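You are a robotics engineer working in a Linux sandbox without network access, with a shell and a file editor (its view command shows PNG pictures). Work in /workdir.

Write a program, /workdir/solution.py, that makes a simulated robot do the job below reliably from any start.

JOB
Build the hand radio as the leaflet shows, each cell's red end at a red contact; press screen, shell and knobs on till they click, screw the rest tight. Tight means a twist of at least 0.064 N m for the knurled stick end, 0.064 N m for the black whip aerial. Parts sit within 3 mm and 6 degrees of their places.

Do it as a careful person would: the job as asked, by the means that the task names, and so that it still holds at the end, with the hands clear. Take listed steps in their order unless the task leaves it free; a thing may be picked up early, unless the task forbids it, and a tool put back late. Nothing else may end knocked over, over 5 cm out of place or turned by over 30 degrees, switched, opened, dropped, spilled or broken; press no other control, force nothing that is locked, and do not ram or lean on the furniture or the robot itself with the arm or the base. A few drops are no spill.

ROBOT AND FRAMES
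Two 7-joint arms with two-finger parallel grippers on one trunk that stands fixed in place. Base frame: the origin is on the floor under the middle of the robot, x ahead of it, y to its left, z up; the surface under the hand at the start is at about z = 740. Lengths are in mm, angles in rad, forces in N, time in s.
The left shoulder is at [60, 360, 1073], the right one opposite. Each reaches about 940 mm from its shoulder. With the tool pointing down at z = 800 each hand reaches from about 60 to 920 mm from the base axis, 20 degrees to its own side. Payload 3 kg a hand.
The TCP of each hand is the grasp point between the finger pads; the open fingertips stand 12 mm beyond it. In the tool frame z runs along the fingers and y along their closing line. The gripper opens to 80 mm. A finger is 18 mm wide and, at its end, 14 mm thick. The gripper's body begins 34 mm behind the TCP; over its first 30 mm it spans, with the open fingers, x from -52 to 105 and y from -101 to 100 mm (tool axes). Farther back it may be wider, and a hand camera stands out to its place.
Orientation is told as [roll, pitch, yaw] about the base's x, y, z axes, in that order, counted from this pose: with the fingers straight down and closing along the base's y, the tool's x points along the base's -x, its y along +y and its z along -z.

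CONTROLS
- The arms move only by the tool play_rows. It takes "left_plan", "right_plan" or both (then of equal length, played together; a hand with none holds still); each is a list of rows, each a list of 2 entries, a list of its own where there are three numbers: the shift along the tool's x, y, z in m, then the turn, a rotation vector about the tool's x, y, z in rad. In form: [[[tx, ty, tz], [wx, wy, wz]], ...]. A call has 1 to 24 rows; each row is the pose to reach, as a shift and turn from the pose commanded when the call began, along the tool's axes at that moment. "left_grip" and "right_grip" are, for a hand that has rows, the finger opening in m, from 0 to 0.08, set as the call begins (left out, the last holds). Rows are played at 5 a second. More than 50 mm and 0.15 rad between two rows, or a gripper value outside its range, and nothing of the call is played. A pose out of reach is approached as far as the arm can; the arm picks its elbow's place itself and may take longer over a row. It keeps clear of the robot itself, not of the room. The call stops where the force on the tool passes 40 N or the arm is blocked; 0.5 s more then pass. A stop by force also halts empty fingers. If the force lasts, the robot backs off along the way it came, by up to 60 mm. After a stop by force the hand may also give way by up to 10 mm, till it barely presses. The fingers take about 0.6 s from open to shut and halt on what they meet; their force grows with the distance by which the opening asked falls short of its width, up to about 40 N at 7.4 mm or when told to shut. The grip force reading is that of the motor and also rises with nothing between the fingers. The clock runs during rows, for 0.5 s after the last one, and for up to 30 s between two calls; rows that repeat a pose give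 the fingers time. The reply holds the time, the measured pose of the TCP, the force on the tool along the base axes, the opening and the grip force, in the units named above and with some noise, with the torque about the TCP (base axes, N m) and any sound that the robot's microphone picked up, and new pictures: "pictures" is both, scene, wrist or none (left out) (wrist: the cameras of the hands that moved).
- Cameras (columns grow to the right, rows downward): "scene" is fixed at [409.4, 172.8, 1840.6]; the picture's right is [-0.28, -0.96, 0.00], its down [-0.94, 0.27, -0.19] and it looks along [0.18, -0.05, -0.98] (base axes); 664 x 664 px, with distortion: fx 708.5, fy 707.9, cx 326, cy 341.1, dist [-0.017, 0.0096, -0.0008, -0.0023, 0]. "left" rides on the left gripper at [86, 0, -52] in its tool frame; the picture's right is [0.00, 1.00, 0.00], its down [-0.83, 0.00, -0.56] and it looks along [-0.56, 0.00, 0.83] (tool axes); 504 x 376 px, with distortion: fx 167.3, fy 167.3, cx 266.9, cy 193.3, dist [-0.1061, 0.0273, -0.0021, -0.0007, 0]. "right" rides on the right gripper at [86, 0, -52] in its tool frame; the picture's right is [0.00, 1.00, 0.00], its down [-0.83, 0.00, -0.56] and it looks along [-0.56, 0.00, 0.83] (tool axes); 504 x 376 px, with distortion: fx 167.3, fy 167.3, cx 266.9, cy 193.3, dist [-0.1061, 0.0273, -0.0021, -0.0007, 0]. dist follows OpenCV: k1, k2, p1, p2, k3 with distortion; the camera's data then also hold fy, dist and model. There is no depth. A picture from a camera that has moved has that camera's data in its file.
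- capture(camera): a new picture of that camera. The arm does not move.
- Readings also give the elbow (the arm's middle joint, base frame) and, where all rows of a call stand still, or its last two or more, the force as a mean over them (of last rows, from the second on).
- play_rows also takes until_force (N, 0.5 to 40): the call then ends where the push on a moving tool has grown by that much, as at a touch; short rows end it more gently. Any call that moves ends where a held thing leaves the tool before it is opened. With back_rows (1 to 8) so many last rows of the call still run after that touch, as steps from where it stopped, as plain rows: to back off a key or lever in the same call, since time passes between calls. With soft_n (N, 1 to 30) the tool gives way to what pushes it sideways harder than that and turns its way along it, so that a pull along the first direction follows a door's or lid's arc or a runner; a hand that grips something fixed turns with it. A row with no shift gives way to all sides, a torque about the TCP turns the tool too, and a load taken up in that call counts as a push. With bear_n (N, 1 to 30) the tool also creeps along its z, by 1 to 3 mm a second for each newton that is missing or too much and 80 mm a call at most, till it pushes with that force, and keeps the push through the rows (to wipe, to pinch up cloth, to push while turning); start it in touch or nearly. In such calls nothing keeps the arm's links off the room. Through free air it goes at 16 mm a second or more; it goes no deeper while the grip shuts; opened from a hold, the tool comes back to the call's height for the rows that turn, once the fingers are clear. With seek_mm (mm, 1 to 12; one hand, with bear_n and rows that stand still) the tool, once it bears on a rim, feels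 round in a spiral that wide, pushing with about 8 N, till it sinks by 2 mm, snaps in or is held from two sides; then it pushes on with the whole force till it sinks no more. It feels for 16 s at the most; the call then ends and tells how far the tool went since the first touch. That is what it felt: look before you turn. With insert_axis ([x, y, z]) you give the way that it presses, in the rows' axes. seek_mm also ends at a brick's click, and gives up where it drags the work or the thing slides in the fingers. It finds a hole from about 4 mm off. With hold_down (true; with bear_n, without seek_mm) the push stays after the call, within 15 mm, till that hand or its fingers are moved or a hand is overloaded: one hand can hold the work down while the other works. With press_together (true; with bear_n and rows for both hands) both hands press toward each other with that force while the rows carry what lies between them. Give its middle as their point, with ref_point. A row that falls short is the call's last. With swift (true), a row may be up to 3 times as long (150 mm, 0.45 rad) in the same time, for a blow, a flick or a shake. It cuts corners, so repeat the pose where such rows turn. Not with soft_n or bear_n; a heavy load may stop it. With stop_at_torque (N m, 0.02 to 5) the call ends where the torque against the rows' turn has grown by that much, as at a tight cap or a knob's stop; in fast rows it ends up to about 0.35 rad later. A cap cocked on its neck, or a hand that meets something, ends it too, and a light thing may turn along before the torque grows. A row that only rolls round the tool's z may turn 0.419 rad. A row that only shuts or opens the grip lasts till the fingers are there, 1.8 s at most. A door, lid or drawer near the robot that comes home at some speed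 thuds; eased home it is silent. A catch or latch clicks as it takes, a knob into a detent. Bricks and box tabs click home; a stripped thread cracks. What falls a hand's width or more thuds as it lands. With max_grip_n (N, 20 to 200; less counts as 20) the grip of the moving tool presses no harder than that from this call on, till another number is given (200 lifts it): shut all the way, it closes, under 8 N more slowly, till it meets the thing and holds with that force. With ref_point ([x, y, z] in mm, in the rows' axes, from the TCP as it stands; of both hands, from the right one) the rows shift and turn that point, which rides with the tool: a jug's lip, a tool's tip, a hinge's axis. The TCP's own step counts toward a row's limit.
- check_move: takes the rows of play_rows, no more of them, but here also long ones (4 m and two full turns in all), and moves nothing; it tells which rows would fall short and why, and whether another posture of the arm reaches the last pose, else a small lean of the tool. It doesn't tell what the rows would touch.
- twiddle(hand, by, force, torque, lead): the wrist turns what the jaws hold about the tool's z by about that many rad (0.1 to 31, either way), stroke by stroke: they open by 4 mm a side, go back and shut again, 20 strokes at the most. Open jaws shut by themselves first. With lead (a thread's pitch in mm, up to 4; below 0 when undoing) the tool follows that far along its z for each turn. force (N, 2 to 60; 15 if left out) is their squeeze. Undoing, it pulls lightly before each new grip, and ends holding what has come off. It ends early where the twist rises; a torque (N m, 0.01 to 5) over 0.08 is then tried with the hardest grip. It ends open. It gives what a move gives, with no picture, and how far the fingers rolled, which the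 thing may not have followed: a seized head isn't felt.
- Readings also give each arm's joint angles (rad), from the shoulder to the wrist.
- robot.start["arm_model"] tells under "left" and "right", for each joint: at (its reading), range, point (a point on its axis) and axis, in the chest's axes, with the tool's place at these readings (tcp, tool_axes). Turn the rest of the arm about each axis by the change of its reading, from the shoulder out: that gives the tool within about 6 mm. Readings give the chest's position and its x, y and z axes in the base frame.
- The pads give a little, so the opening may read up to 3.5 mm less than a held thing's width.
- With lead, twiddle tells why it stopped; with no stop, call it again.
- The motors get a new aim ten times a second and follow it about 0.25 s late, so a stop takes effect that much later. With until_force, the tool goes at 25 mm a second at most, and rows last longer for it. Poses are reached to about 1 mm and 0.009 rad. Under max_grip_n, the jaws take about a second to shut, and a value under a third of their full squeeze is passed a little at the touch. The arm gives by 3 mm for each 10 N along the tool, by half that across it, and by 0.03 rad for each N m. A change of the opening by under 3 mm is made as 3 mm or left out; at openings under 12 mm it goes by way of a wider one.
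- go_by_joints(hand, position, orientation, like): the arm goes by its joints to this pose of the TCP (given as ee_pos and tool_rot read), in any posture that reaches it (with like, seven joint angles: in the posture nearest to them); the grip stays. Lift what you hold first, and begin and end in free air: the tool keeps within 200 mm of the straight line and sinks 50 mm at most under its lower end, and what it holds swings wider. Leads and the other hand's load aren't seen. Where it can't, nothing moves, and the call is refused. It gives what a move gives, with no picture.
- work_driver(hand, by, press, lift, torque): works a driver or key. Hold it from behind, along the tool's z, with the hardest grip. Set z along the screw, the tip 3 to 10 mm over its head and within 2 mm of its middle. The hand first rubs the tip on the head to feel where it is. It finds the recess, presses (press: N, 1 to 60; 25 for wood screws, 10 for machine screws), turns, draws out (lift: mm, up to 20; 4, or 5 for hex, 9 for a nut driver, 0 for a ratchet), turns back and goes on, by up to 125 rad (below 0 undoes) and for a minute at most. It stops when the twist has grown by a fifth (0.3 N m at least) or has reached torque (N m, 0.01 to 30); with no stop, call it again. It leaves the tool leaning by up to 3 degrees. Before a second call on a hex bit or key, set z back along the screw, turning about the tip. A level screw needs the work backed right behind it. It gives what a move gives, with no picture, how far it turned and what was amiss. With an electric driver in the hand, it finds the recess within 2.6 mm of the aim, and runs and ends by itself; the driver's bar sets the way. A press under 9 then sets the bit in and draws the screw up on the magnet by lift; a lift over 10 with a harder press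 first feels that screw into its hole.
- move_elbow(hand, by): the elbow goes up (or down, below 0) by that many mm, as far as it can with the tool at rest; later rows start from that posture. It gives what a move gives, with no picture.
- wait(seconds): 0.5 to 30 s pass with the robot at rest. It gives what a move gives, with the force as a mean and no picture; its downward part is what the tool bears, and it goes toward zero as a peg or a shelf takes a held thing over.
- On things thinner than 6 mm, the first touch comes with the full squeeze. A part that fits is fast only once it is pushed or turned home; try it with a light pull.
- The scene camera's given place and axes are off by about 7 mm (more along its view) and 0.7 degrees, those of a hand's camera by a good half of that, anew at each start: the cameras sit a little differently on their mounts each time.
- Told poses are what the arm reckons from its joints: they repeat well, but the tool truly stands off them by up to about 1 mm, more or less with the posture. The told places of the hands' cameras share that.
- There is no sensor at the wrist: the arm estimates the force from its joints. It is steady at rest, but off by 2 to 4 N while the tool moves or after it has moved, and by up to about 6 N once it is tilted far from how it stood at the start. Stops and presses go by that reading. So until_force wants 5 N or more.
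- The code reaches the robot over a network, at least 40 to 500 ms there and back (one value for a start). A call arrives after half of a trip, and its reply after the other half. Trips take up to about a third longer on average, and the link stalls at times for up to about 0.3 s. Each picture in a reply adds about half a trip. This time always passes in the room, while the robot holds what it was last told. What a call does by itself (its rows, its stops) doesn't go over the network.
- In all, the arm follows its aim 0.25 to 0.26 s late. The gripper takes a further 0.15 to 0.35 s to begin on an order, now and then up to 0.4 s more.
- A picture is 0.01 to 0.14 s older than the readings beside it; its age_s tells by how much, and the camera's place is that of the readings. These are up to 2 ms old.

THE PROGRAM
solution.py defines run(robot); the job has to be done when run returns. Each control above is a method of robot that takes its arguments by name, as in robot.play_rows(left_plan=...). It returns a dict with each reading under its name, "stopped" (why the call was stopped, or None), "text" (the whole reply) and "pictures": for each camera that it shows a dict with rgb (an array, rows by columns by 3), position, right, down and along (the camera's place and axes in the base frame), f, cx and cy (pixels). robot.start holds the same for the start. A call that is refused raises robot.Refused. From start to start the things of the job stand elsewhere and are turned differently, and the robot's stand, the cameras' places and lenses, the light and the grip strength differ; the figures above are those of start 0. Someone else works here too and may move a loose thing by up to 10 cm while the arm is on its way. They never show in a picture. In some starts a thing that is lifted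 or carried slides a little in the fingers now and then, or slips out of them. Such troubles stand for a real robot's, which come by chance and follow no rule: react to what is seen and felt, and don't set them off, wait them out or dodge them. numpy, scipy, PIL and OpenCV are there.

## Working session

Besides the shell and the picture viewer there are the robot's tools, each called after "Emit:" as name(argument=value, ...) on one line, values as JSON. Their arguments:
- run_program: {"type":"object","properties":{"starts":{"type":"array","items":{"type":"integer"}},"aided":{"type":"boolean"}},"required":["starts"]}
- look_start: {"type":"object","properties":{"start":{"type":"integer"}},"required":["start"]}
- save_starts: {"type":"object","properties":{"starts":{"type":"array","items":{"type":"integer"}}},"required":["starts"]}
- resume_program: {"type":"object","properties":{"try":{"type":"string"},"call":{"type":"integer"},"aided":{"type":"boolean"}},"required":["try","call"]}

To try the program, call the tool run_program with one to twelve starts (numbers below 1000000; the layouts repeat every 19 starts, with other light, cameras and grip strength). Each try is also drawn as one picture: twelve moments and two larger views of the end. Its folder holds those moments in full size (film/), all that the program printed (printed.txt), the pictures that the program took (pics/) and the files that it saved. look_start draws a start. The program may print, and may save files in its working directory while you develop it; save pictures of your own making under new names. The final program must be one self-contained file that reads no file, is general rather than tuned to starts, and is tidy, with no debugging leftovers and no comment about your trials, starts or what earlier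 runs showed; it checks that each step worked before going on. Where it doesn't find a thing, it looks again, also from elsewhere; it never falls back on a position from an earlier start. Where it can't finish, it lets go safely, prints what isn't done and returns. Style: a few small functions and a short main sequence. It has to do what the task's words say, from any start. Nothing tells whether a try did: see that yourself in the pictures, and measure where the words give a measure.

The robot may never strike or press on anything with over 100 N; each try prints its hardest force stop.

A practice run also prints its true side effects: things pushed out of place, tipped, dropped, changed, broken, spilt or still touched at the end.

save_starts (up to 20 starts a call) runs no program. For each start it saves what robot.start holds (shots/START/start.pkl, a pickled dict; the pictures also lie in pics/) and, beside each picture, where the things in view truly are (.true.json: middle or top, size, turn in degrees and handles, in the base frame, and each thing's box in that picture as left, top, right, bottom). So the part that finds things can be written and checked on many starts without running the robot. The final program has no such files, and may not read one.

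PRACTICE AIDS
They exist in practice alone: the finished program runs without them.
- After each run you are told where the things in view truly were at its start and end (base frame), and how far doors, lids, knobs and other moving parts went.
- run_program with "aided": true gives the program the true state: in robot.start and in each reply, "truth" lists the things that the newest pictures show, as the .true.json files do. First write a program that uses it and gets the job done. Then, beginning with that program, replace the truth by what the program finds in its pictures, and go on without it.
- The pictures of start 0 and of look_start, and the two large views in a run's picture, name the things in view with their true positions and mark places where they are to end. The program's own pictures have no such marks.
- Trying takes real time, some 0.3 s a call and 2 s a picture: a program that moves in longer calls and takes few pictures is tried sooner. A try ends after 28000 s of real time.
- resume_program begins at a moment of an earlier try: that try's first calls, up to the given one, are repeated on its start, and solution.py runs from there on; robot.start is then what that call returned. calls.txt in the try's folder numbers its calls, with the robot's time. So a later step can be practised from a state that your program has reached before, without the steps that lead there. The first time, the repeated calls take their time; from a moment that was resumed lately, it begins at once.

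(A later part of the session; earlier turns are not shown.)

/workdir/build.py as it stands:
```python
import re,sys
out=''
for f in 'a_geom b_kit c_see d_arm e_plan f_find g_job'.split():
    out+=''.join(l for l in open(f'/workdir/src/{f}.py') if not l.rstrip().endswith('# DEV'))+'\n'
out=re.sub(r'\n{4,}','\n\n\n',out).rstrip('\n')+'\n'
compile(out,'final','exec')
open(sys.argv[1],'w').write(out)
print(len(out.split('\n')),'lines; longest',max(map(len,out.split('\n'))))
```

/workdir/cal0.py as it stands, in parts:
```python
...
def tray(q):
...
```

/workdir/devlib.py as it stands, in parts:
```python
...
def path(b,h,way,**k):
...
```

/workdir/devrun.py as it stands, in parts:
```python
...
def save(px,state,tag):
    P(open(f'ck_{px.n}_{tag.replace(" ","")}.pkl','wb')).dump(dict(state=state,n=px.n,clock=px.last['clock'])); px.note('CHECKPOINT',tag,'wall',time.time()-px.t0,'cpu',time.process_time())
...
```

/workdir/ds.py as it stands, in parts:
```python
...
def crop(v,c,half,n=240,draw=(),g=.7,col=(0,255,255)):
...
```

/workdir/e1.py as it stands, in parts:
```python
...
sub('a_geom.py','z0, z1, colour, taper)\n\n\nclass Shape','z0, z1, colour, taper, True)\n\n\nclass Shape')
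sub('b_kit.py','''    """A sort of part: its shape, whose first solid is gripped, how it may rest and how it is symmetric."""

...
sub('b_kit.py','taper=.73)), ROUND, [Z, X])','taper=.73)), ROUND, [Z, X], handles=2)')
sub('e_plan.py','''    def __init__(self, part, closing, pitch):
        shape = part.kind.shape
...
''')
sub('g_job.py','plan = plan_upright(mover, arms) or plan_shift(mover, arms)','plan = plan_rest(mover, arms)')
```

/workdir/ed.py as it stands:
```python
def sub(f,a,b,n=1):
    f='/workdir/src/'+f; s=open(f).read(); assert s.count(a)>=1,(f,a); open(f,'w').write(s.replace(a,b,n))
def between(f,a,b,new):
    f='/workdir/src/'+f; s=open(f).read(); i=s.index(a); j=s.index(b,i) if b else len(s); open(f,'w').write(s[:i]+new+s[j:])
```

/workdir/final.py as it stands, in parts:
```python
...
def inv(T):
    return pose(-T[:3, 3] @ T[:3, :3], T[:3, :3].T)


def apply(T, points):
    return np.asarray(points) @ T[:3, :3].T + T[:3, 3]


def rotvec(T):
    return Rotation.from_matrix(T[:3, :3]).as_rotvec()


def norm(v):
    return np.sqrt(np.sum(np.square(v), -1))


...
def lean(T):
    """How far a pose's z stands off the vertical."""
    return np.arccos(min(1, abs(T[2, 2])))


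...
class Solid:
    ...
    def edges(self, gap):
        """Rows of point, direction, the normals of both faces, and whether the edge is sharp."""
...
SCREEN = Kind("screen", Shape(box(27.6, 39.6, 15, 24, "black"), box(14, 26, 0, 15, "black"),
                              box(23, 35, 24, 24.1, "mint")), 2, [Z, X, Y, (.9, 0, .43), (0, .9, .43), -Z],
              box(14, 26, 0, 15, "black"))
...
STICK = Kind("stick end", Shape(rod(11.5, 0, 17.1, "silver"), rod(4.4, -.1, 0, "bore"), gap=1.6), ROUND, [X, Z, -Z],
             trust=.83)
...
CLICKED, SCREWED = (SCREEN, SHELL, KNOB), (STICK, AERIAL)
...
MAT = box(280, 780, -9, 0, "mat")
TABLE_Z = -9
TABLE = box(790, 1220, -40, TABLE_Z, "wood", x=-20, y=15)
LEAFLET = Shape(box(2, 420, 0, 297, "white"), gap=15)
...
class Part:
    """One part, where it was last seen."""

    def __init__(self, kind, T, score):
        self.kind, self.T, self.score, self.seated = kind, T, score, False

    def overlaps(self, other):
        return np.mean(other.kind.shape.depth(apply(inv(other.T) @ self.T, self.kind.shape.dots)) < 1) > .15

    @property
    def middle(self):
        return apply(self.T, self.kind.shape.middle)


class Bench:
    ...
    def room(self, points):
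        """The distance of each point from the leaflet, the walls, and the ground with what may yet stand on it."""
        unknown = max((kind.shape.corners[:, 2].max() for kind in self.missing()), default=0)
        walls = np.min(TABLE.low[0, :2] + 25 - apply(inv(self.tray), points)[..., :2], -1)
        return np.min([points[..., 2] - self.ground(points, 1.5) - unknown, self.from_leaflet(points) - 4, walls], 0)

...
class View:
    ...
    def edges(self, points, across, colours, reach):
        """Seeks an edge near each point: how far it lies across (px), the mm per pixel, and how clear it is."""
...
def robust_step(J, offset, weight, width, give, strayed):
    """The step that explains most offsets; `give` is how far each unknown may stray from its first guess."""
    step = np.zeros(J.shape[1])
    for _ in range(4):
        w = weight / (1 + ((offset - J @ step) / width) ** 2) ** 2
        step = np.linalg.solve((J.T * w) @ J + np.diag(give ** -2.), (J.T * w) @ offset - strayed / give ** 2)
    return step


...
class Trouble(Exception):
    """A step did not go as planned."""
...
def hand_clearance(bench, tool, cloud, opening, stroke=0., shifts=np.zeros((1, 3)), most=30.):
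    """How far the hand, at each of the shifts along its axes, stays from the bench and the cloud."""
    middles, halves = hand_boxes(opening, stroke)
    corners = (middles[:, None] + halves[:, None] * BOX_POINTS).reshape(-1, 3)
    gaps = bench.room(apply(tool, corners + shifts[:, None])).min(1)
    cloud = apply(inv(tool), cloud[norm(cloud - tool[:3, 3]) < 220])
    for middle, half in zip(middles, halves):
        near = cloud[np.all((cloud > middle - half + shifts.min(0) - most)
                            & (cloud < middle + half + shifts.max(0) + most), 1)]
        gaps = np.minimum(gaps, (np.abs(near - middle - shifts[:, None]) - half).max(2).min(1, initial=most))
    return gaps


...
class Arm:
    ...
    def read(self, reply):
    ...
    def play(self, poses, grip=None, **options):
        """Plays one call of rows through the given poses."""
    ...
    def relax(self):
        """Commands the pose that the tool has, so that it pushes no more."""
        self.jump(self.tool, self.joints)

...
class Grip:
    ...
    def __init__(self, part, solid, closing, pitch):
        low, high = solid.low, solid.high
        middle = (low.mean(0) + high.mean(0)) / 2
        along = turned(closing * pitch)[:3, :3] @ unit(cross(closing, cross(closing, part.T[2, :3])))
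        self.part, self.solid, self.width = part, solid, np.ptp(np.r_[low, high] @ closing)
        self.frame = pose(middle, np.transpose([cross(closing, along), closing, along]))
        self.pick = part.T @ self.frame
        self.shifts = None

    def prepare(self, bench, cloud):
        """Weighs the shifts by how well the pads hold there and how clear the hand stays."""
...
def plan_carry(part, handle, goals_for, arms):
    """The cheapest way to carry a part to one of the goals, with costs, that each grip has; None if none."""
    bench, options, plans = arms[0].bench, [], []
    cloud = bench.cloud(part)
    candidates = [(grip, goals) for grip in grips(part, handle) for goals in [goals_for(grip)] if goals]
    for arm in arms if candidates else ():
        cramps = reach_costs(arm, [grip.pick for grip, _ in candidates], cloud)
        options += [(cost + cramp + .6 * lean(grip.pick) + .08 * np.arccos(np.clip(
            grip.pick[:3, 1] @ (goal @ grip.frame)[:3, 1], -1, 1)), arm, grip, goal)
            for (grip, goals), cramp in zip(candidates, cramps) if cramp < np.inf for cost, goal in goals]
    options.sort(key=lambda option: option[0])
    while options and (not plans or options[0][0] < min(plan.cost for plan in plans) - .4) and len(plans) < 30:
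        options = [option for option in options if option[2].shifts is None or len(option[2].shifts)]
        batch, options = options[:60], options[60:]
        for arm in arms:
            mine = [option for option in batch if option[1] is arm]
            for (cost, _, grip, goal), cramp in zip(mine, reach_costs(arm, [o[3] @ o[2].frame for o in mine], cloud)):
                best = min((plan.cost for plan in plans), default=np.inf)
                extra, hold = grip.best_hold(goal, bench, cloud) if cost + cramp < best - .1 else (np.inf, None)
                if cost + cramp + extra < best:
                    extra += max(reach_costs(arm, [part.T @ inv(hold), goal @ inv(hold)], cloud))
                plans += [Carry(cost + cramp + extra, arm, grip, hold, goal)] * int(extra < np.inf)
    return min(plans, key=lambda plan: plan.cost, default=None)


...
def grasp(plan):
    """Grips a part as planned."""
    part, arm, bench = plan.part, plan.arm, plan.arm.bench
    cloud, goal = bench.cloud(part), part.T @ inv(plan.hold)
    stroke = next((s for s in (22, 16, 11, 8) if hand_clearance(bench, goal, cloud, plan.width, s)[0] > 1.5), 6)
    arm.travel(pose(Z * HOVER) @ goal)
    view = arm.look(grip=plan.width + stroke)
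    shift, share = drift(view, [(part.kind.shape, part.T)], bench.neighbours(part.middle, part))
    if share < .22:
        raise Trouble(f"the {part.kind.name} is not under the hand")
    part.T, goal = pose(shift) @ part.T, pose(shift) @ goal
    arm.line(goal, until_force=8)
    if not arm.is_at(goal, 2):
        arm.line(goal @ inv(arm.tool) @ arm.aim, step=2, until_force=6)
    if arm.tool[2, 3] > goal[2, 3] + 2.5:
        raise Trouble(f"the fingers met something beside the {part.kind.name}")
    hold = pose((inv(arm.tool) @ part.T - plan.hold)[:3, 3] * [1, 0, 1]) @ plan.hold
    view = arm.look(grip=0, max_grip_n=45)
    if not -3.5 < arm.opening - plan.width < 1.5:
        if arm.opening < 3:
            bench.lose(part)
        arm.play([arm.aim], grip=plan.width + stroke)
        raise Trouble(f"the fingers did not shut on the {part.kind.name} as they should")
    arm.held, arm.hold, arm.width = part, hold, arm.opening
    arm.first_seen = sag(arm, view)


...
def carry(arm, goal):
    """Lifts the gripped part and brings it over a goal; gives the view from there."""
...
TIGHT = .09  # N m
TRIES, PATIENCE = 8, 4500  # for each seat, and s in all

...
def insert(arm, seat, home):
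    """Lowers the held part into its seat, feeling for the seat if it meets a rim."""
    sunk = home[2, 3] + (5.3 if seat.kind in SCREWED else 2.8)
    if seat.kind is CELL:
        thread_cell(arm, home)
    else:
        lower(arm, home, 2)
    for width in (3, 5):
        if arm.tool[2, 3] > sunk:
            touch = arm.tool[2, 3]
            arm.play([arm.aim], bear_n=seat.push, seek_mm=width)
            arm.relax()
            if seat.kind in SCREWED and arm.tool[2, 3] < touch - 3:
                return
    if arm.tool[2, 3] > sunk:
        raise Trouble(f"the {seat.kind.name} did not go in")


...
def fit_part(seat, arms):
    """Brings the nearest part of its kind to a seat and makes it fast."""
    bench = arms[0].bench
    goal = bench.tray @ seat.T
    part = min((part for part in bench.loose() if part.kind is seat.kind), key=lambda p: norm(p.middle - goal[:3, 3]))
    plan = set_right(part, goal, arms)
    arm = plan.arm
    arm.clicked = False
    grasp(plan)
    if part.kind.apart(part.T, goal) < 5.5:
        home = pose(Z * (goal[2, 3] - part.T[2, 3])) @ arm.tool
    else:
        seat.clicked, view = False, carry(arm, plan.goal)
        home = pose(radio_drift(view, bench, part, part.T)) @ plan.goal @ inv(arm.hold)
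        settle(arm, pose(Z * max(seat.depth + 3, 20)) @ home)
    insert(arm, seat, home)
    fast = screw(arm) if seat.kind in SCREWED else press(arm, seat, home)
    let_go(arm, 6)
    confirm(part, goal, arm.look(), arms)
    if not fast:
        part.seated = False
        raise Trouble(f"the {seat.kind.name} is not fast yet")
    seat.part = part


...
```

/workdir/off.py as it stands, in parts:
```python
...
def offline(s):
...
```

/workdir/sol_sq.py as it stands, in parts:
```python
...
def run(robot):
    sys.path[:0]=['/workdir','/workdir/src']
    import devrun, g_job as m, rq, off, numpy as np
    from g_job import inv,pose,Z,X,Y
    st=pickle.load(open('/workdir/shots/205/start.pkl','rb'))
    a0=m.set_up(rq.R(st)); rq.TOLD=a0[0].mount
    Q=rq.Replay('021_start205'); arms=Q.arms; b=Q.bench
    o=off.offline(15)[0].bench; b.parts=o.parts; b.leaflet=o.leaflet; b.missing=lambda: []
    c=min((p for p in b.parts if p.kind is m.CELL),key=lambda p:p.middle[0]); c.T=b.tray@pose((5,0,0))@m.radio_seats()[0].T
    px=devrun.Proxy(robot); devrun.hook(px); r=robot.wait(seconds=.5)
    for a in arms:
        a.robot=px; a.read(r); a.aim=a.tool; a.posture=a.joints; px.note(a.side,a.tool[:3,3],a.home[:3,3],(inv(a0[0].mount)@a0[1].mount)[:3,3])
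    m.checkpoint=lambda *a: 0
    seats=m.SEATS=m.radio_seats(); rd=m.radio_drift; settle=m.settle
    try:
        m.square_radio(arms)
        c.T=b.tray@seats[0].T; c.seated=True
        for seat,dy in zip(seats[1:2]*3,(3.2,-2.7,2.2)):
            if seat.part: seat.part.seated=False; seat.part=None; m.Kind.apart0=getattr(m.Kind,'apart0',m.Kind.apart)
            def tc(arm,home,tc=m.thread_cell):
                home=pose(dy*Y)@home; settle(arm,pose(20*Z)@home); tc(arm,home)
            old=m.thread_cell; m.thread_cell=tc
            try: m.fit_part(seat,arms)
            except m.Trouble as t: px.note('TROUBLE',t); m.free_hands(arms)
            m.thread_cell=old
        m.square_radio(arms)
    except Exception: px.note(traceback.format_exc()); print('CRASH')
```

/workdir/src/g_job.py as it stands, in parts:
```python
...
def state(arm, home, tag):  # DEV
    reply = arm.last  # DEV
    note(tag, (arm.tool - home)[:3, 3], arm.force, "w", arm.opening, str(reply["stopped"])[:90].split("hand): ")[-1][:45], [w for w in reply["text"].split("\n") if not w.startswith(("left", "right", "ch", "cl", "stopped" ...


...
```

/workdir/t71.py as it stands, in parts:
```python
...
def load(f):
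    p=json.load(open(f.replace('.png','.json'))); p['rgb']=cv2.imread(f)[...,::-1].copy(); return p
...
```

```bash
cd /workdir; sed -n 60,190p src/a_geom.py; ls runs/028_start235; tail -30 runs/028_start235/printed.txt | cut -c1-220
```

```text
    axis = cross(a, b)
    return turned(unit(axis if norm(axis) > 1e-9 else cross(a, [.6, .8, .01]))
                  * np.arctan2(norm(axis), np.dot(a, b)))


def nudged(T, step):
    """T shifted by step[:3] and turned about its own origin by step[3:], in the outer axes."""
    return pose(T[:3, 3] + step[:3], turned(step[3:])[:3, :3] @ T[:3, :3])


def lean(T):
    """How far a pose's z stands off the vertical."""
    return np.arccos(min(1, abs(T[2, 2])))


def spread(a, b, gap):
    """Evenly spaced points between a and b."""
    n = max(1, int(round(norm(b - a) / gap)))
    return a + np.outer((np.arange(n) + .5) / n, b - a)


class Solid:
    """An upright convex prism or frustum."""

    def __init__(self, outline, z0, z1, colour, taper=1., is_round=False):
        outline = np.array(outline, float)
        middle, n = outline.mean(0), len(outline)
        self.low = np.c_[outline, np.full(n, z0)]
        self.high = np.c_[middle + (outline - middle) * taper, np.full(n, z1)]
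        sides = unit(cross(np.roll(self.low, -1, 0) - self.low, self.high - self.low))
        self.normals = np.r_[sides, [-Z, Z]]
        self.offsets = np.r_[np.sum(sides * self.low, 1), -z0, z1]
        self.colour, self.is_round = colour, is_round

    def edges(self, gap):
        """Rows of point, direction, the normals of both faces, and whether the edge is sharp."""
        n = len(self.low)
        for i in range(n):
            side, before = self.normals[i], self.normals[i - 1 if i else n - 1]
            for a, b, other in ((self.low[i], self.low[(i + 1) % n], -Z),
                                (self.high[i], self.high[(i + 1) % n], Z),
                                (self.low[i], self.high[i], before)):
                for p in spread(a, b, gap):
                    yield np.r_[p, unit(b - a), side, other, side @ other < .8]

    def skin(self, gap):
        """Rows of point and normal, all over the surface."""
        n = len(self.low)
        for i in range(n):
            j = (i + 1) % n
            for t in spread(np.zeros(1), np.ones(1), gap / norm(self.low[j] - self.low[i])):
                for p in spread(self.low[i] * (1 - t) + self.low[j] * t,
                                self.high[i] * (1 - t) + self.high[j] * t, gap):
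                    yield np.r_[p, self.normals[i]]
        for ring, normal in ((self.low, -Z), (self.high, Z)):
            lo, hi = ring.min(0), ring.max(0)
            for x, y in itertools.product(*(spread(lo[[k]], hi[[k]], gap)[:, 0] for k in (0, 1))):
                if self.holds(np.array([x, y, lo[2]]), .01):
                    yield np.r_[x, y, lo[2], normal]

    def holds(self, points, margin=0.):
        return np.all(points @ self.normals.T < self.offsets + margin, -1)


def box(sx, sy, z0, z1, colour, x=0., y=0., corner=0.):
    signs = np.array([(1, 1), (-1, 1), (-1, -1), (1, -1)])
    half = np.array([sx, sy]) / 2 - corner
    arcs = np.linspace(0, np.pi / 2, 4) if corner else [0.]
    return Solid([(x, y) + s * half + corner * np.array([np.cos(a + k * np.pi / 2), np.sin(a + k * np.pi / 2)])
                  for k, s in enumerate(signs) for a in arcs], z0, z1, colour)


def rod(diameter, z0, z1, colour, x=0., y=0., taper=1.):
    n = 20 if diameter > 10 else 12
    a = np.arange(n) * 2 * np.pi / n
    radius = diameter / (1 + np.cos(np.pi / n))
    return Solid(np.c_[x + radius * np.cos(a), y + radius * np.sin(a)], z0, z1, colour, taper, True)


class Shape:
    """A thing made of solids, with sample points on its edges (or only the top ones) and its surface."""

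    def __init__(self, *solids, gap=2.5, tops=False):
        self.solids = solids
        self.normals = np.vstack([s.normals for s in solids])
        self.offsets = np.concatenate([s.offsets for s in solids])
        self.firsts = np.cumsum([0] + [len(s.offsets) for s in solids[:-1]])
        edge = np.array([(*e, k) for k, s in enumerate(solids) for e in s.edges(gap) if not tops or e[11] > .99])
        self.palette = np.array([s.colour for s in solids])
        self.edge = edge[self.depth(edge[:, :3] + .02 * edge[:, 6:9] + .1 * edge[:, 9:12] * (not tops)) > 0]
        rim = self.edge[:, :3] - .6 * self.edge[:, 6:9] * [1, 1, 0] + .05 * self.edge[:, 9:12]
        self.edge = np.c_[self.edge, (self.depth(rim) < 0) & (np.abs(self.edge[:, 11]) > .99)]
        for s in solids:
            same = s.holds(rim) & (self.palette[self.edge[:, 13].astype(int)] == s.colour) & (self.edge[:, 14] > 0)
            self.edge, rim = self.edge[~same], rim[~same]
        skin, colours = map(np.array, zip(*((p, s.colour) for s in solids for p in s.skin(1.6 * gap))))
        bare = self.depth(skin[:, :3] + .05 * skin[:, 3:]) > 0
        self.skin, self.colours = skin[bare], colours[bare]
        self.corners = np.vstack([np.r_[s.low, s.high] for s in solids])
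        self.middle = (self.corners.min(0) + self.corners.max(0)) / 2
        self.size = np.ptp(self.corners, axis=0).max()
        dots = np.r_[self.edge[:, :3], self.skin[:, :3]]
        self.dots = dots[np.unique(np.round(dots / gap), axis=0, return_index=True)[1]]

    def depth(self, points):
        """About how far each point lies outside the shape; below 0 inside."""
        return np.maximum.reduceat(points @ self.normals.T - self.offsets, self.firsts, -1).min(-1)

    def hides(self, points, eye):
        """Whether the shape stands between each point and the eye."""
        rate = (eye - points) @ self.normals.T
        t = (self.offsets - .15 - points @ self.normals.T) / np.where(np.abs(rate) < 1e-9, 1e-9, rate)
        return np.any(np.maximum.reduceat(np.where(rate < 0, t, 0), self.firsts, 1).clip(0)
                      < np.minimum.reduceat(np.where(rate > -1e-9, t, 1), self.firsts, 1).clip(max=1), 1)

    def outline(self, T, eye):
        """The edge points in view from the eye, the outward direction across the edge, and the colour inside."""
        local, e = apply(inv(T), eye), self.edge
        side, cap = (np.sum((local - e[:, :3]) * e[:, k:k + 3], 1) > 0 for k in (6, 9))
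        cap &= e[:, 14] == 0
        e = np.c_[e, side ^ cap][np.where(e[:, 12] > 0, side | cap, side ^ cap)]
        e = e[~self.hides(e[:, :3], local)]
        across = unit(cross(local - e[:, :3], e[:, 3:6]))
        across *= np.sign(np.sum(across * (e[:, 6:9] + e[:, 9:12] * e[:, 15:]), 1))[:, None]
        return apply(T, e[:, :3]), across @ T[:3, :3].T, self.palette[e[:, 13].astype(int)]
calls.txt
film
film.png
printed.txt
solution.py
clock: 1940.8
left_ee_pos: [370.1, 460.1, 1149.2]
left_tool_rot: [-0.004, 0.0, 0.0]
left_contact_force: [1.5, 0.6, 1.2]
left_torque: [0.02, 0.26, -0.03]
left_gripper_width: 20.6
left_finger_force: 0.0
left_joint angles: [-0.321, -0.749, 0.005, 2.543, 0.007, 1.349, -0.319]
left_elbow: [-86.0, 311.0, 1361.0]
right_ee_pos: [652.6, -2.2, 814.6]
right_tool_rot: [-0.006, 0.001, 1.574]
right_contact_force: [1.5, -1.4, 6.2]
right_torque: [0.02, 0.0, -0.01]
right_gripper_width: 10.7
right_finger_force: 39.4
right_joint angles: [0.272, 0.803, 0.319, 1.602, -0.332, 0.787, -0.84]
right_elbow: [324.1, -259.1, 1236.0]
chest position: [-0.3, -0.1, 1073.1]
chest axes: [[1.0, 0.0, 0.0001], [0.0, 1.0, 0.0], [-0.0001, 0.0, 1.0]]
0 the grip shut on nothing [652.1, -0.5, 811.3] [1.4, 1.8, 1.0] 2.3
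clock: 1961.1 | left_ee_pos: [370.2, 460.1, 1149.2] | left_tool_rot: [-0.004, 0.0, 0.0] | left_contact_force: [1.4, 0.4, 1.1] | left_mean force: [1.34, 0.37, 1.06] | left_torque: [0.06, 0.31, 0.08] | left_gripper_width: 
```

```bash
cd /workdir; for d in runs/026_* runs/027_*; do echo -n "$d: "; grep twiddle $d/calls.txt | awk '{n=$1; if (n==p+1) c++; else {if (c) printf "%d ", c; c=1}; p=n} END {print c}'; done; cat runs/028_start235/solution.py | head -40; cat runs/028_start235/printed.txt | tail -2 | tr '|' '\n' | tail -12 | cut -c1-300
```

```text
runs/026_start212: 3 3 2
runs/026_start213: 3 3 2
runs/026_start214: 3 3 2
runs/026_start215: 3 3 2
runs/026_start216: 2 3 2
runs/026_start217: 3 3 2
runs/026_start218: 3 3 2
runs/026_start219: 2 3 2
runs/026_start220: 2 3 2
runs/026_start221: 3 2 2
runs/026_start222: 3 3 2
runs/026_start223: 3 3 2
runs/027_start224: 3 3 2
runs/027_start225: 2 2 2
runs/027_start226: 3 3 2
runs/027_start227: 3 3 2
runs/027_start228: 
runs/027_start229: 3 3 2
runs/027_start230: 3 3 2
runs/027_start231: 3 3 2
runs/027_start232: 3 3 2
runs/027_start233: 3 3 2
runs/027_start234: 3 3 2
runs/027_start235: 3 4
def run(robot):
    print(robot.start["text"][:900])
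    for k in range(6):
        r = robot.twiddle(hand="right", by=20, lead=.7, torque=.09)
        print(k, r["stopped"], r["right_ee_pos"], r["right_contact_force"], r["right_gripper_width"])
        print(r["text"][:500].replace("\n", " | "))
        if r["stopped"]:
            break
 left_contact_force: [1.4, 0.4, 1.1] 
 left_mean force: [1.34, 0.37, 1.06] 
 left_torque: [0.06, 0.31, 0.08] 
 left_gripper_width: 20.6 
 left_finger_force: 0.1 
 left_joint angles: [-0.321, -0.749, 0.005, 2.543, 0.007, 1.349, -0.318] 
 left_elbow: [-86.0, 311.0, 1361.0] 
 right_ee_pos: [652.1, -0.5, 811.3] 
 right_tool_rot: [0.005, 0.007, 1.574] 
 right_contact_force: [1.4, 1.8, 1.0] 
 right_mean force: [1.4, 1.91, 0.9] 
 right_torque
```

```bash
cd /workdir; grep -n "def hand_boxes" -B12 -A22 src/c_see.py; grep -n "BOX_POINTS" src/*.py
```

```text
1-from b_kit import *  # DEV
2-
3-
4-# ---------------------------------------------------------------- pictures
5-
6-DOWN = np.diag([-1., 1, -1, 1])
7-BOX_POINTS = np.array([p for p in itertools.product((-1, 1), (-1, 0, 1), (-1, 1))])
8-
9-
10:def hand_boxes(opening, stroke=0.):
11-    """Middles and half sizes of the hand's boxes in the tool's frame; first the fingers, which open by a stroke."""
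12-    a, b = opening / 2, (opening + stroke) / 2
13-    boxes = np.array([(-9, 9, a, b + 14, -9, 12), (-9, 9, -b - 14, -a, -9, 12),
14-                      (-11, 11, a + 3, b + 26, -34, -9), (-11, 11, -b - 26, -a - 3, -34, -9),
15-                      (-32, 32, -101, 101, -100, -34), (-52, 52, -101, 101, -160, -43),
16-                      (72, 96, -16, 16, -70, -47), (50, 112, -16, 16, -110, -64)], float)
17-    return (boxes[:, ::2] + boxes[:, 1::2]) / 2, (boxes[:, 1::2] - boxes[:, ::2]) / 2
18-
19-
20-def camera_pose(picture):
21-    axes = np.transpose([picture["right"], picture["down"], picture["along"]])
22-    return pose(picture["position"], Rotation.from_matrix(axes).as_matrix())
23-
24-
25-def white_balance(rgb):
26-    """The gains that give the mat in a picture its usual blue; None if too little of it shows."""
27-    mat = rgb[(rgb[..., 2] > 1.4 * rgb[..., 0] + 5) & (rgb[..., 1] > 45)]
28-    if len(mat) > 5000:
29-        return np.float32((.68, 1, 1.38) / np.median(mat / mat[:, 1:2], 0))
30-
31-
32-def lookup(image, pixels):
src/c_see.py:7:BOX_POINTS = np.array([p for p in itertools.product((-1, 1), (-1, 0, 1), (-1, 1))])
src/c_see.py:60:                self.cover(self.free, apply(tool, middle + half * BOX_POINTS))
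src/c_see.py:365:    around = spot + Z * bench.perch(spot, 12) + BOX_POINTS * [kind.shape.size / 3, kind.shape.size / 3, 6]
src/c_see.py:419:        border = apply(bench.tray, border[:, None] + [0, 0, 4.5] + BOX_POINTS * [2, 2, 4.5])
src/d_arm.py:71:    corners = (middles[:, None] + halves[:, None] * BOX_POINTS).reshape(-1, 3)
```

```bash
cd /workdir; ls runs/027_start235/film; ls runs/027_start235/pics | tail -24; sed -n 765,800p runs/027_start235/calls.txt | cut -c1-200; sed -n 512,532p runs/027_start235/calls.txt | cut -c1-200
```

```text
00_0s.png
01_77s.png
02_235s.png
03_387s.png
04_591s.png
05_798s.png
06_971s.png
07_1360s.png
08_1511s.png
09_1593s.png
10_1916s.png
11_2214s.png
800_right.json
800_right.png
802_right.json
802_right.png
804_right.json
804_right.png
809_left.json
809_left.png
811_left.json
811_left.png
814_left.json
814_left.png
821_left.json
821_left.png
823_left.json
823_left.png
828_right.json
828_right.png
831_right.json
831_right.png
834_right.json
834_right.png
850_right.json
850_right.png
765 1906.4 s play_rows
766 1907.3 s play_rows
767 1914.3 s play_rows
768 1916.0 s go_by_joints
769 1920.5 s play_rows
770 1921.8 s play_rows
771 1924.3 s play_rows
772 1925.4 s play_rows
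773 1926.7 s play_rows
774 1927.9 s play_rows
775 1930.1 s play_rows
776 1930.9 s play_rows
777 1932.2 s play_rows
778 1933.1 s play_rows
779 1936.0 s play_rows
780 1937.2 s play_rows
781 1938.1 s go_by_joints
782 1999.8 s twiddle
783 2070.2 s twiddle
784 2133.9 s twiddle
785 2198.3 s twiddle
786 2199.2 s go_by_joints
787 2200.6 s play_rows
788 2201.4 s go_by_joints
789 2202.5 s play_rows
790 2203.4 s play_rows
791 2204.5 s go_by_joints
792 2205.4 s go_by_joints
793 2207.9 s play_rows
794 2212.3 s play_rows
795 2213.8 s go_by_joints
512 1110.5 s go_by_joints
513 1114.8 s play_rows
514 1116.1 s play_rows
515 1118.7 s play_rows
516 1120.0 s play_rows
517 1121.2 s play_rows
518 1123.8 s play_rows
519 1124.7 s play_rows
520 1126.0 s play_rows
521 1126.9 s play_rows
522 1129.7 s play_rows
523 1131.0 s play_rows
524 1132.0 s go_by_joints
525 1193.3 s twiddle
526 1253.0 s twiddle
527 1295.5 s twiddle
528 1296.4 s go_by_joints
529 1297.9 s play_rows
530 1298.8 s go_by_joints
531 1299.8 s play_rows
532 1300.7 s play_rows
```

```bash
cd /workdir; cat t72.py; python - <<'E'
from PIL import Image
import json
ims=[]
for n in (828,831,834,850):
    im=Image.open(f'runs/027_start235/pics/{n}_right.png').convert('RGB'); 
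    j=json.load(open(f'runs/027_start235/pics/{n}_right.json')); print(n,j.get('position'))
    ims.append(im.crop((140,80,400,300)).resize((780,660),Image.BICUBIC))
S=Image.new('RGB',(1560,1320))
for k,im in enumerate(ims): S.paste(im,((k%2)*780,(k//2)*660))
S.save('v/a.png')
E
```

```text
import sys,glob,cv2,numpy as np
run=sys.argv[1]; N=[int(a) for a in sys.argv[2].split(',')]; w=int(sys.argv[3]) if len(sys.argv)>3 else 4
ims=[]
for n in N:
    f=glob.glob(f'/workdir/runs/{run}/pics/{n:03d}_*.png')[0]; im=cv2.imread(f)
    im=cv2.resize(im[20:330,50:480] if 'scene' not in f else im[100:570,10:660],(430,310)); cv2.putText(im,f.split('/')[-1][:-4],(4,16),0,.55,(0,255,255),2); ims.append(im)
ims+=[np.zeros_like(ims[0])]*(-len(ims)%w)
cv2.imwrite('/workdir/v/a.png',np.vstack([np.hstack(ims[k:k+w]) for k in range(0,len(ims),w)]))
828 [471.6, -83.9, 850.9]
831 [472.5, -86.4, 804.9]
834 [647.7, -85.1, 902.8]
850 [564.8, -16.6, 909.1]
```

View /workdir/v/a.png

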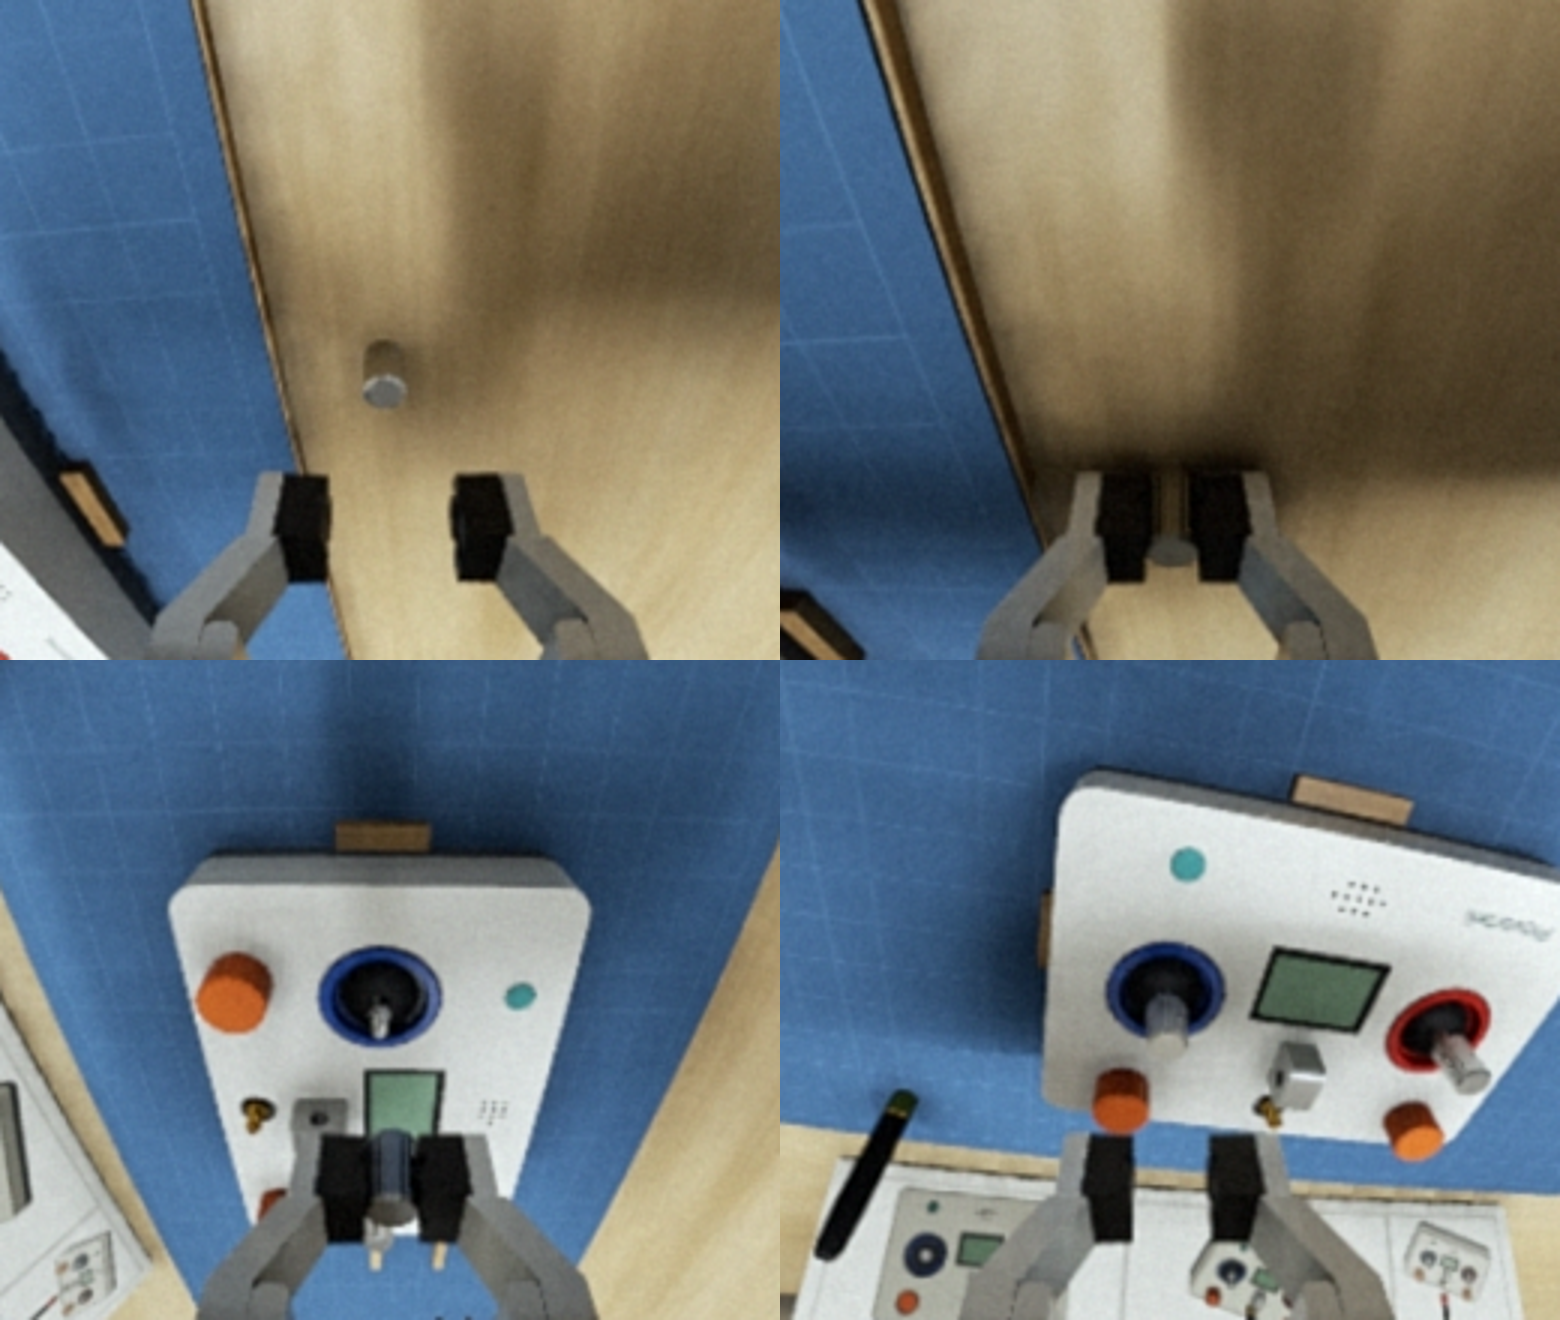

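```bash
cd /workdir; cp final.py final_v2.py; cp -r src src_v2; python - <<'E'
from ed import *
# mat rim
sub('b_kit.py','''TABLE_Z = -9
''','''MAT_RIM = np.array([edge[:3] + edge[6:9] for edge in MAT.edges(3) if edge[11] > .99])
TABLE_Z = -9
''')
sub('d_arm.py','''    gaps = bench.room(apply(tool, corners + shifts[:, None])).min(1)
    cloud = apply(inv(tool), cloud[norm(cloud - tool[:3, 3]) < 220])
''','''    gaps = bench.room(apply(tool, corners + shifts[:, None])).min(1)
    cloud = np.r_[cloud, apply(bench.tray, MAT_RIM)]
    cloud = apply(inv(tool), cloud[norm(cloud - tool[:3, 3]) < 220])
''')
# snags
sub('b_kit.py','''    """One part, where it was last seen."""

    def __init__(self, kind, T, score):
        self.kind, self.T, self.score, self.seated = kind, T, score, False
''','''    """One part, where it was last seen, and the poses of the hand at which it could not be gripped."""

    def __init__(self, kind, T, score):
        self.kind, self.T, self.score, self.seated, self.snags = kind, T, score, False, []
''')
sub('e_plan.py','''        self.pick = part.T @ self.frame
        self.shifts = None
''','''        self.pick = part.T @ self.frame
        self.snags = sum(T[:3, 2] @ self.pick[:3, 2] > .99 and abs(T[:3, 1] @ self.pick[:3, 1]) > .8 for T in part.snags)
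        self.shifts = None
''')
sub('e_plan.py','''(cost + cramp + .6 * lean(grip.pick) + .08 * np.arccos(np.clip(''','''(cost + cramp + grip.snags + .6 * lean(grip.pick) + .08 * np.arccos(np.clip(''')
sub('g_job.py','''    stroke = next((s for s in (22, 16, 11, 8) if hand_clearance(bench, goal, cloud, plan.width, s)[0] > 1.5), 6)
''','''    strokes = (22, 16, 11, 8)[len(part.snags):]
    stroke = next((s for s in strokes if hand_clearance(bench, goal, cloud, plan.width, s)[0] > 1.5), 6)
''')
sub('g_job.py','''        raise Trouble(f"the fingers met something beside''','''        part.snags.append(goal)
        raise Trouble(f"the fingers met something beside''')
sub('g_job.py','''    arm.held, arm.hold, arm.width = part, hold, arm.opening
''','''    arm.held, arm.hold, arm.width, part.snags = part, hold, arm.opening, []
''')
# clicks
sub('g_job.py','''    for width in (3, 5):
        if arm.tool[2, 3] > sunk:
            touch = arm.tool[2, 3]
            arm.play([arm.aim], bear_n=seat.push, seek_mm=width)
            state(arm, home, "seek")  # DEV
            arm.relax()
            if seat.kind in SCREWED and arm.tool[2, 3] < touch - 3:
                return
    if arm.tool[2, 3] > sunk:
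''','''    for width in (3, 5):
        if arm.tool[2, 3] > sunk:
            touch = arm.tool[2, 3]
            arm.play([arm.aim], bear_n=seat.push, seek_mm=width)
            state(arm, home, "seek")  # DEV
            arm.relax()
            if seat.kind in SCREWED and arm.tool[2, 3] < touch - 3 or seat.kind in CLICKED and arm.clicked:
                return
    if arm.tool[2, 3] > sunk:
''')
sub('g_job.py','''        seat.clicked, view = False, carry(arm, plan.goal)
''','''        seat.clicked &= seat.kind is SCREEN  # a screen that has clicked brings the board along
        view = carry(arm, plan.goal)
''')
# screwing
sub('g_job.py','''    for _ in range(4):
        reply = arm.read(arm.robot.twiddle(hand=arm.side, by=20, lead=.7, torque=TIGHT))
''','''    for squeeze in (15, 15, 15, 30, 45):
        reply = arm.read(arm.robot.twiddle(hand=arm.side, by=20, force=squeeze, lead=.7, torque=TIGHT))
''')
sub('g_job.py','TRIES, PATIENCE = 8, 4500','TRIES, PATIENCE = 12, 4500')
E
python build.py final.py; python - <<'E'
import sys; sys.path.insert(0,'/workdir')
import final as F, numpy as np
print(F.MAT_RIM.shape, F.MAT_RIM.min(0), F.MAT_RIM.max(0))
E
cat t19.py; cat rq.py
```

```text
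1920 lines; longest 121
(706, 3) [-141. -391.    0.] [141. 391.   0.]
from off import *
for s in map(int,sys.argv[1:]):
    arms=offline(s); b=arms[0].bench; out=[]; t0=time.time(); miss=[k.name for k in b.missing()]
    b.missing=lambda: []
    for seat in radio_seats():
        goal=b.tray@seat.T; L=[p for p in b.loose() if p.kind is seat.kind]
        if not L: continue
        p=min(L,key=lambda p:norm(p.middle-goal[:3,3])); steps=[]
        for _ in range(6):
            pl=plan_seat(p,goal,arms)
            if pl: break
            for mv in sorted([o for o in b.loose() if norm(o.middle-p.middle)<150],key=lambda o:norm(o.middle-p.middle)):
                pl2=plan_rest(mv,arms); k=pl2 and ('up' if lean(pl2.goal)<.4 else 'lay')+str(round(pl2.width))
                if pl2: break
            if not pl2: steps.append('FAIL'); break
            steps.append(f"{k}{'' if mv is p else ':'+mv.kind.name}({pl2.cost:.1f})"); mv.T=on_ground(mv.kind,pl2.goal,apply(pl2.goal,mv.kind.shape.middle),b)
        if steps or pl.cost>2: out.append(f"{seat.kind.name} {' '.join(steps)} {pl and round(pl.cost,1)}")
        p.T,p.seated=goal,True
    print(s,round(time.time()-t0),miss,out,flush=True)
"""calibrated views of a run of the final program (no trace); view.n is the picture's number"""
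from rp import *
from ck import show
def num(f): return int(f.split('/')[-1].split('_')[0])
class Replay:
    def __init__(s,run):
        s.run=run; st=int(run.split('start')[1]); cache=f'/workdir/v/rq_{run}.pkl'
        F=sorted(glob.glob(f'/workdir/runs/{run}/pics/*.png'),key=num)
        s.scenes={num(f):f for f in F if 'scene' in f.split('/')[-1]}
        s.P={num(f):f for f in F if num(f) and num(f) not in s.scenes}
        start=pickle.load(open(f'/workdir/shots/{st%19}/start.pkl','rb'))
        for k in start['pictures']: start['pictures'][k]=dict(start['pictures'][k],**pic(f'/workdir/runs/{run}/pics/000_{k}.png')) if k=='scene' else start['pictures'][k]
        s.arms=arms=set_up(R(start)); s.bench=arms[0].bench
        first=sorted(s.scenes)[1]
        if os.path.exists(cache):
            s.bench.tray,d=pickle.load(open(cache,'rb'))
            for a,x in zip(arms,d): a.mount,a.bias,a.gains=x
            return
        for a in arms:
            a.mount=TOLD; N=[n for n in s.P if n<first and a.side in s.P[n].split('/')[-1]]
            a.gains=white_balance(pic(s.P[N[0]])['rgb'])
            V=[s.view(n) for n in N]; near,far=V[:4],V[4:11]; tune(a,near,far)
            tune(a,near+[s.view(n) for n in N[-4:]],far)
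        pickle.dump((s.bench.tray,[(a.mount,a.bias,a.gains) for a in arms]),open(cache,'wb'))
    def view(s,n,opening=80):
        a=s.arms['right' in s.P[n].split('/')[-1]]; p=pic(s.P[n]); p['rgb']=p['rgb']*a.gains
        tool=inv(a.bias)@camera_pose(p)@inv(TOLD); v=View(p,tool@a.mount,tool,opening); v.n=n; return v
def sheet(ims,w,out='/workdir/v/a.png'):
    ims=list(ims); ims+=[np.zeros_like(ims[0])]*(-len(ims)%w)
    cv2.imwrite(out,np.vstack([np.hstack(ims[k:k+w]) for k in range(0,len(ims),w)]))
```

```bash
cd /workdir; awk 'length>120' final.py; python - <<'E'
from ed import *
sub('e_plan.py','''        self.snags = sum(T[:3, 2] @ self.pick[:3, 2] > .99 and abs(T[:3, 1] @ self.pick[:3, 1]) > .8 for T in part.snags)
''','''        self.snags = sum(self.pick[:3, 2] @ T[:3, 2] > .99 and abs(self.pick[:3, 1] @ T[:3, 1]) > .8
                         for T in part.snags)
''')
E
python build.py final.py; cat off.py | head -30; (time python t19.py 0 1 2 3 4 5 6 7 8 9 > v/p1.txt) 2>&1 | grep real & (python t19.py 10 11 12 13 14 15 16 17 18 > v/p2.txt); wait; cat v/p1.txt v/p2.txt
```

```text
        self.snags = sum(T[:3, 2] @ self.pick[:3, 2] > .99 and abs(T[:3, 1] @ self.pick[:3, 1]) > .8 for T in part.snags)
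1921 lines; longest 120
"""offline arms from a saved start with the true parts"""
from pv import *
import c_see,e_plan,g_job,time
class R:
    Refused=KeyError
    def __init__(s,st): s.start=st
def offline(s):
    st=pickle.load(open(f'/workdir/shots/{s}/start.pkl','rb')); arms=set_up(R(st)); bench=arms[0].bench
    cal=pickle.load(open('/workdir/v/cal.pkl','rb'))
    if (s,'left') in cal: bench.tray=cal[s,'left'][0]; bench.leaflet=bench.tray@LEAFLET_AT
    for t in truth(s):
        K=NAMES.get(t['name'])
        if K is None: continue
        T=turned(Z*np.radians(t['yaw']+90*(K is not CELL)))@(turned(Y*np.pi/2) if K is CELL or t['tilt']>50 else np.eye(4))
        if K in bench.missing(): bench.parts.append(Part(K,pose(t['centre'])@T@pose(-K.shape.middle),0))
    p=st['pictures']['scene']; bench.leaflet=find_leaflet([aligned(View(p,camera_pose(p)),bench)],bench)
    return arms
real	4m24.971s
0 29 [] ['cell lay18(3.4) 1.4', 'sender lay24(4.3) up36(2.5) 1.3', 'board  2.3', 'blue gimbal up44(1.8) 1.8', 'stick end lay12(0.5) up12(3.7) 0.2', 'stick end lay17(1.9) up12(5.7) 0.2']
1 20 [] ['sender up16(1.2) 0.5', 'board  2.3', 'red gimbal  3.5', 'blue gimbal  4.5', 'knob up20(6.0) 0.6', 'stick end up12(4.6) 0.2', 'stick end lay12(3.3) up12(6.8) 0.3']
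2 15 [] ['board  2.3', 'screen up40(6.6) 1.3', 'knob  2.1', 'stick end up12(6.1) 0.2', 'stick end up12(3.8) 0.2']
3 16 [] ['board  2.3', 'stick end up12(3.6) 0.3', 'stick end up12(5.9) 0.3']
4 22 [] ['sender up36(4.0) 0.7', 'board  2.3', 'pot up22(4.7) 0.6', 'stick end up12(3.7) 0.3', 'stick end lay17(1.5) up12(6.7) 0.2']
5 21 [] ['board  2.3', 'screen up40(2.3) 1.6', 'pot up22(3.6) 0.6', 'blue gimbal  3.2', 'stick end up12(3.1) 0.2', 'stick end lay12(0.9) up12(5.9) 0.2']
6 48 [] ['speaker  2.2', 'board  2.3', 'screen lay9(5.4) up40(6.2) 1.1', 'blue gimbal up44(2.9) 1.8', 'stick end up12(3.5) 0.2', 'stick end FAIL None']
7 51 [] ['board  2.3', 'pot up22(2.4) 0.7', 'stick end up12(3.8) 0.2', 'stick end FAIL None']
8 19 [] ['board  2.3', 'stick end up12(6.6) 0.2', 'stick end up12(3.5) 0.2']
9 16 [] ['board  2.3', 'red gimbal up44(1.6) 1.8', 'blue gimbal  2.6', 'stick end up12(3.4) 0.2', 'stick end up12(3.4) 0.2']
10 20 [] ['board  2.3', 'pot up22(3.1) 0.6', 'knob  2.1', 'stick end lay12(0.4) up12(6.5) 0.2', 'stick end up12(5.8) 0.2']
11 18 [] ['cell  2.1', 'sender up16(1.3) 0.6', 'board  2.3', 'stick end up12(5.8) 0.3', 'stick end up12(5.8) 0.3']
12 16 [] ['board  2.3', 'pot up22(3.0) 0.7', 'knob  2.0', 'stick end up12(3.5) 0.2', 'stick end up12(5.7) 0.2']
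13 15 [] ['cell  2.0', 'board  2.3', 'screen up40(4.4) 1.0', 'stick end up12(3.4) 0.2', 'stick end up12(4.1) 0.2']
14 21 [] ['sender up36(5.0) 0.6', 'board  2.3', 'stick end up12(4.2) 0.2', 'stick end lay17(2.2) up12(6.3) 0.2']
15 37 [] ['board  2.3', 'screen up44:red gimbal(1.1) up40(2.0) 1.0', 'knob up20(3.0) 0.6', 'stick end lay12(0.3) up12(6.7) 0.2', 'stick end up12(3.7) 0.2', 'aerial up12(0.5) 0.2']
16 17 [] ['cell lay18(1.6) 2.7', 'speaker up18(1.0) 1.0', 'board  2.3', 'pot up22(2.4) 0.6', 'red gimbal  3.3', 'stick end up12(3.2) 0.2', 'stick end up12(3.4) 0.2']
17 12 [] ['sender  3.3', 'speaker  2.1', 'board  2.3', 'red gimbal  3.1', 'blue gimbal  4.0', 'stick end up12(3.5) 0.2', 'stick end up12(3.9) 0.3']
18 21 [] ['board  2.3', 'stick end lay12(0.5) up12(7.0) 0.2', 'stick end up12(3.6) 0.2']
```

```bash
cd /workdir; head -5 pv.py; mkdir -p /tmp/old && cp *.py /tmp/old/ && cp -r src_v2 /tmp/old/src && cd /tmp/old && sed -i 's#/workdir/src#/tmp/old/src#' *.py && (python t19.py 6 & python t19.py 7; wait)
```

```text
"""views from a run's pics with the calibrated mounts of a checkpoint"""
from ds import *
import devrun,json,glob
from dv import truth
from g_job import *Traceback (most recent call last):
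  File "/tmp/old/t19.py", line 3, in <module>
    arms=offline(s); b=arms[0].bench; out=[]; t0=time.time(); miss=[k.name for k in b.missing()]
  File "/tmp/old/off.py", line 8, in offline
    st=pickle.load(open(f'/workdir/shots/{s}/start.pkl','rb')); arms=set_up(R(st)); bench=arms[0].bench
                                                                     ~~~~~~^^^^^^^
  File "/workdir/src/f_find.py", line 27, in set_up
    arm.choose_home(eye)
    ~~~~~~~~~~~~~~~^^^^^
  File "/workdir/src/d_arm.py", line 185, in choose_home
    if hand_clearance(bench, T, np.empty((0, 3)), 80) > 10]
       ~~~~~~~~~~~~~~^^^^^^^^^^^^^^^^^^^^^^^^^^^^^^^^
  File "/workdir/src/d_arm.py", line 73, in hand_clearance
    cloud = np.r_[cloud, apply(bench.tray, MAT_RIM)]
                                           ^^^^^^^
NameError: name 'MAT_RIM' is not defined
Traceback (most recent call last):
  File "/tmp/old/t19.py", line 3, in <module>
    arms=offline(s); b=arms[0].bench; out=[]; t0=time.time(); miss=[k.name for k in b.missing()]
  File "/tmp/old/off.py", line 8, in offline
    st=pickle.load(open(f'/workdir/shots/{s}/start.pkl','rb')); arms=set_up(R(st)); bench=arms[0].bench
                                                                     ~~~~~~^^^^^^^
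  File "/workdir/src/f_find.py", line 27, in set_up
    arm.choose_home(eye)
    ~~~~~~~~~~~~~~~^^^^^
  File "/workdir/src/d_arm.py", line 185, in choose_home
    if hand_clearance(bench, T, np.empty((0, 3)), 80) > 10]
       ~~~~~~~~~~~~~~^^^^^^^^^^^^^^^^^^^^^^^^^^^^^^^^
  File "/workdir/src/d_arm.py", line 73, in hand_clearance
    cloud = np.r_[cloud, apply(bench.tray, MAT_RIM)]
                                           ^^^^^^^
NameError: name 'MAT_RIM' is not defined
```

```bash
cd /workdir; rm -rf /tmp/old; sed '1a import d_arm; d_arm.MAT_RIM=d_arm.MAT_RIM[:1]' t19.py > t19b.py; (python t19b.py 6 & python t19b.py 7; wait); python - <<'E'
from off import *
for s in (6,7):
    arms=offline(s); b=arms[0].bench
    print(s,b.tray[:3,3],rotvec(b.tray))
    for p in b.parts:
        if p.kind is STICK: print(p.middle.round(1), apply(inv(b.tray),p.middle).round(1), p.T[:3,2].round(2), (p.T[:3,2]@b.tray[:3,:3]).round(2))
E
```

```text
7 21 [] ['board  2.3', 'pot up22(2.4) 0.7', 'stick end up12(3.8) 0.2', 'stick end lay17(2.7) up12(6.8) 0.2']
6 28 [] ['speaker  2.2', 'board  2.3', 'screen lay9(5.4) up40(6.2) 1.1', 'blue gimbal up44(2.9) 1.8', 'stick end up12(3.5) 0.2', 'stick end lay17(3.4) up12(6.4) 0.3']
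6 [700.04 -49.71 749.23] [0. 0. 0.]
[ 566. -322.  755.] [-134.2 -272.2    5.8] [ 0.24 -0.97  0.  ] [ 0.24 -0.97  0.  ]
[ 546. -353.  746.] [-154.2 -303.2   -3.2] [ 0.37 -0.93  0.  ] [ 0.37 -0.93  0.  ]
7 [650.11  50.1  749.59] [ 0. -0. -0.]
[ 489. -208.  746.] [-160.8 -258.3   -3.6] [0.99 0.16 0.  ] [ 0.99  0.16 -0.  ]
[ 491. -251.  746.] [-158.7 -301.3   -3.6] [ 0.54 -0.84  0.  ] [ 0.55 -0.84  0.  ]
```

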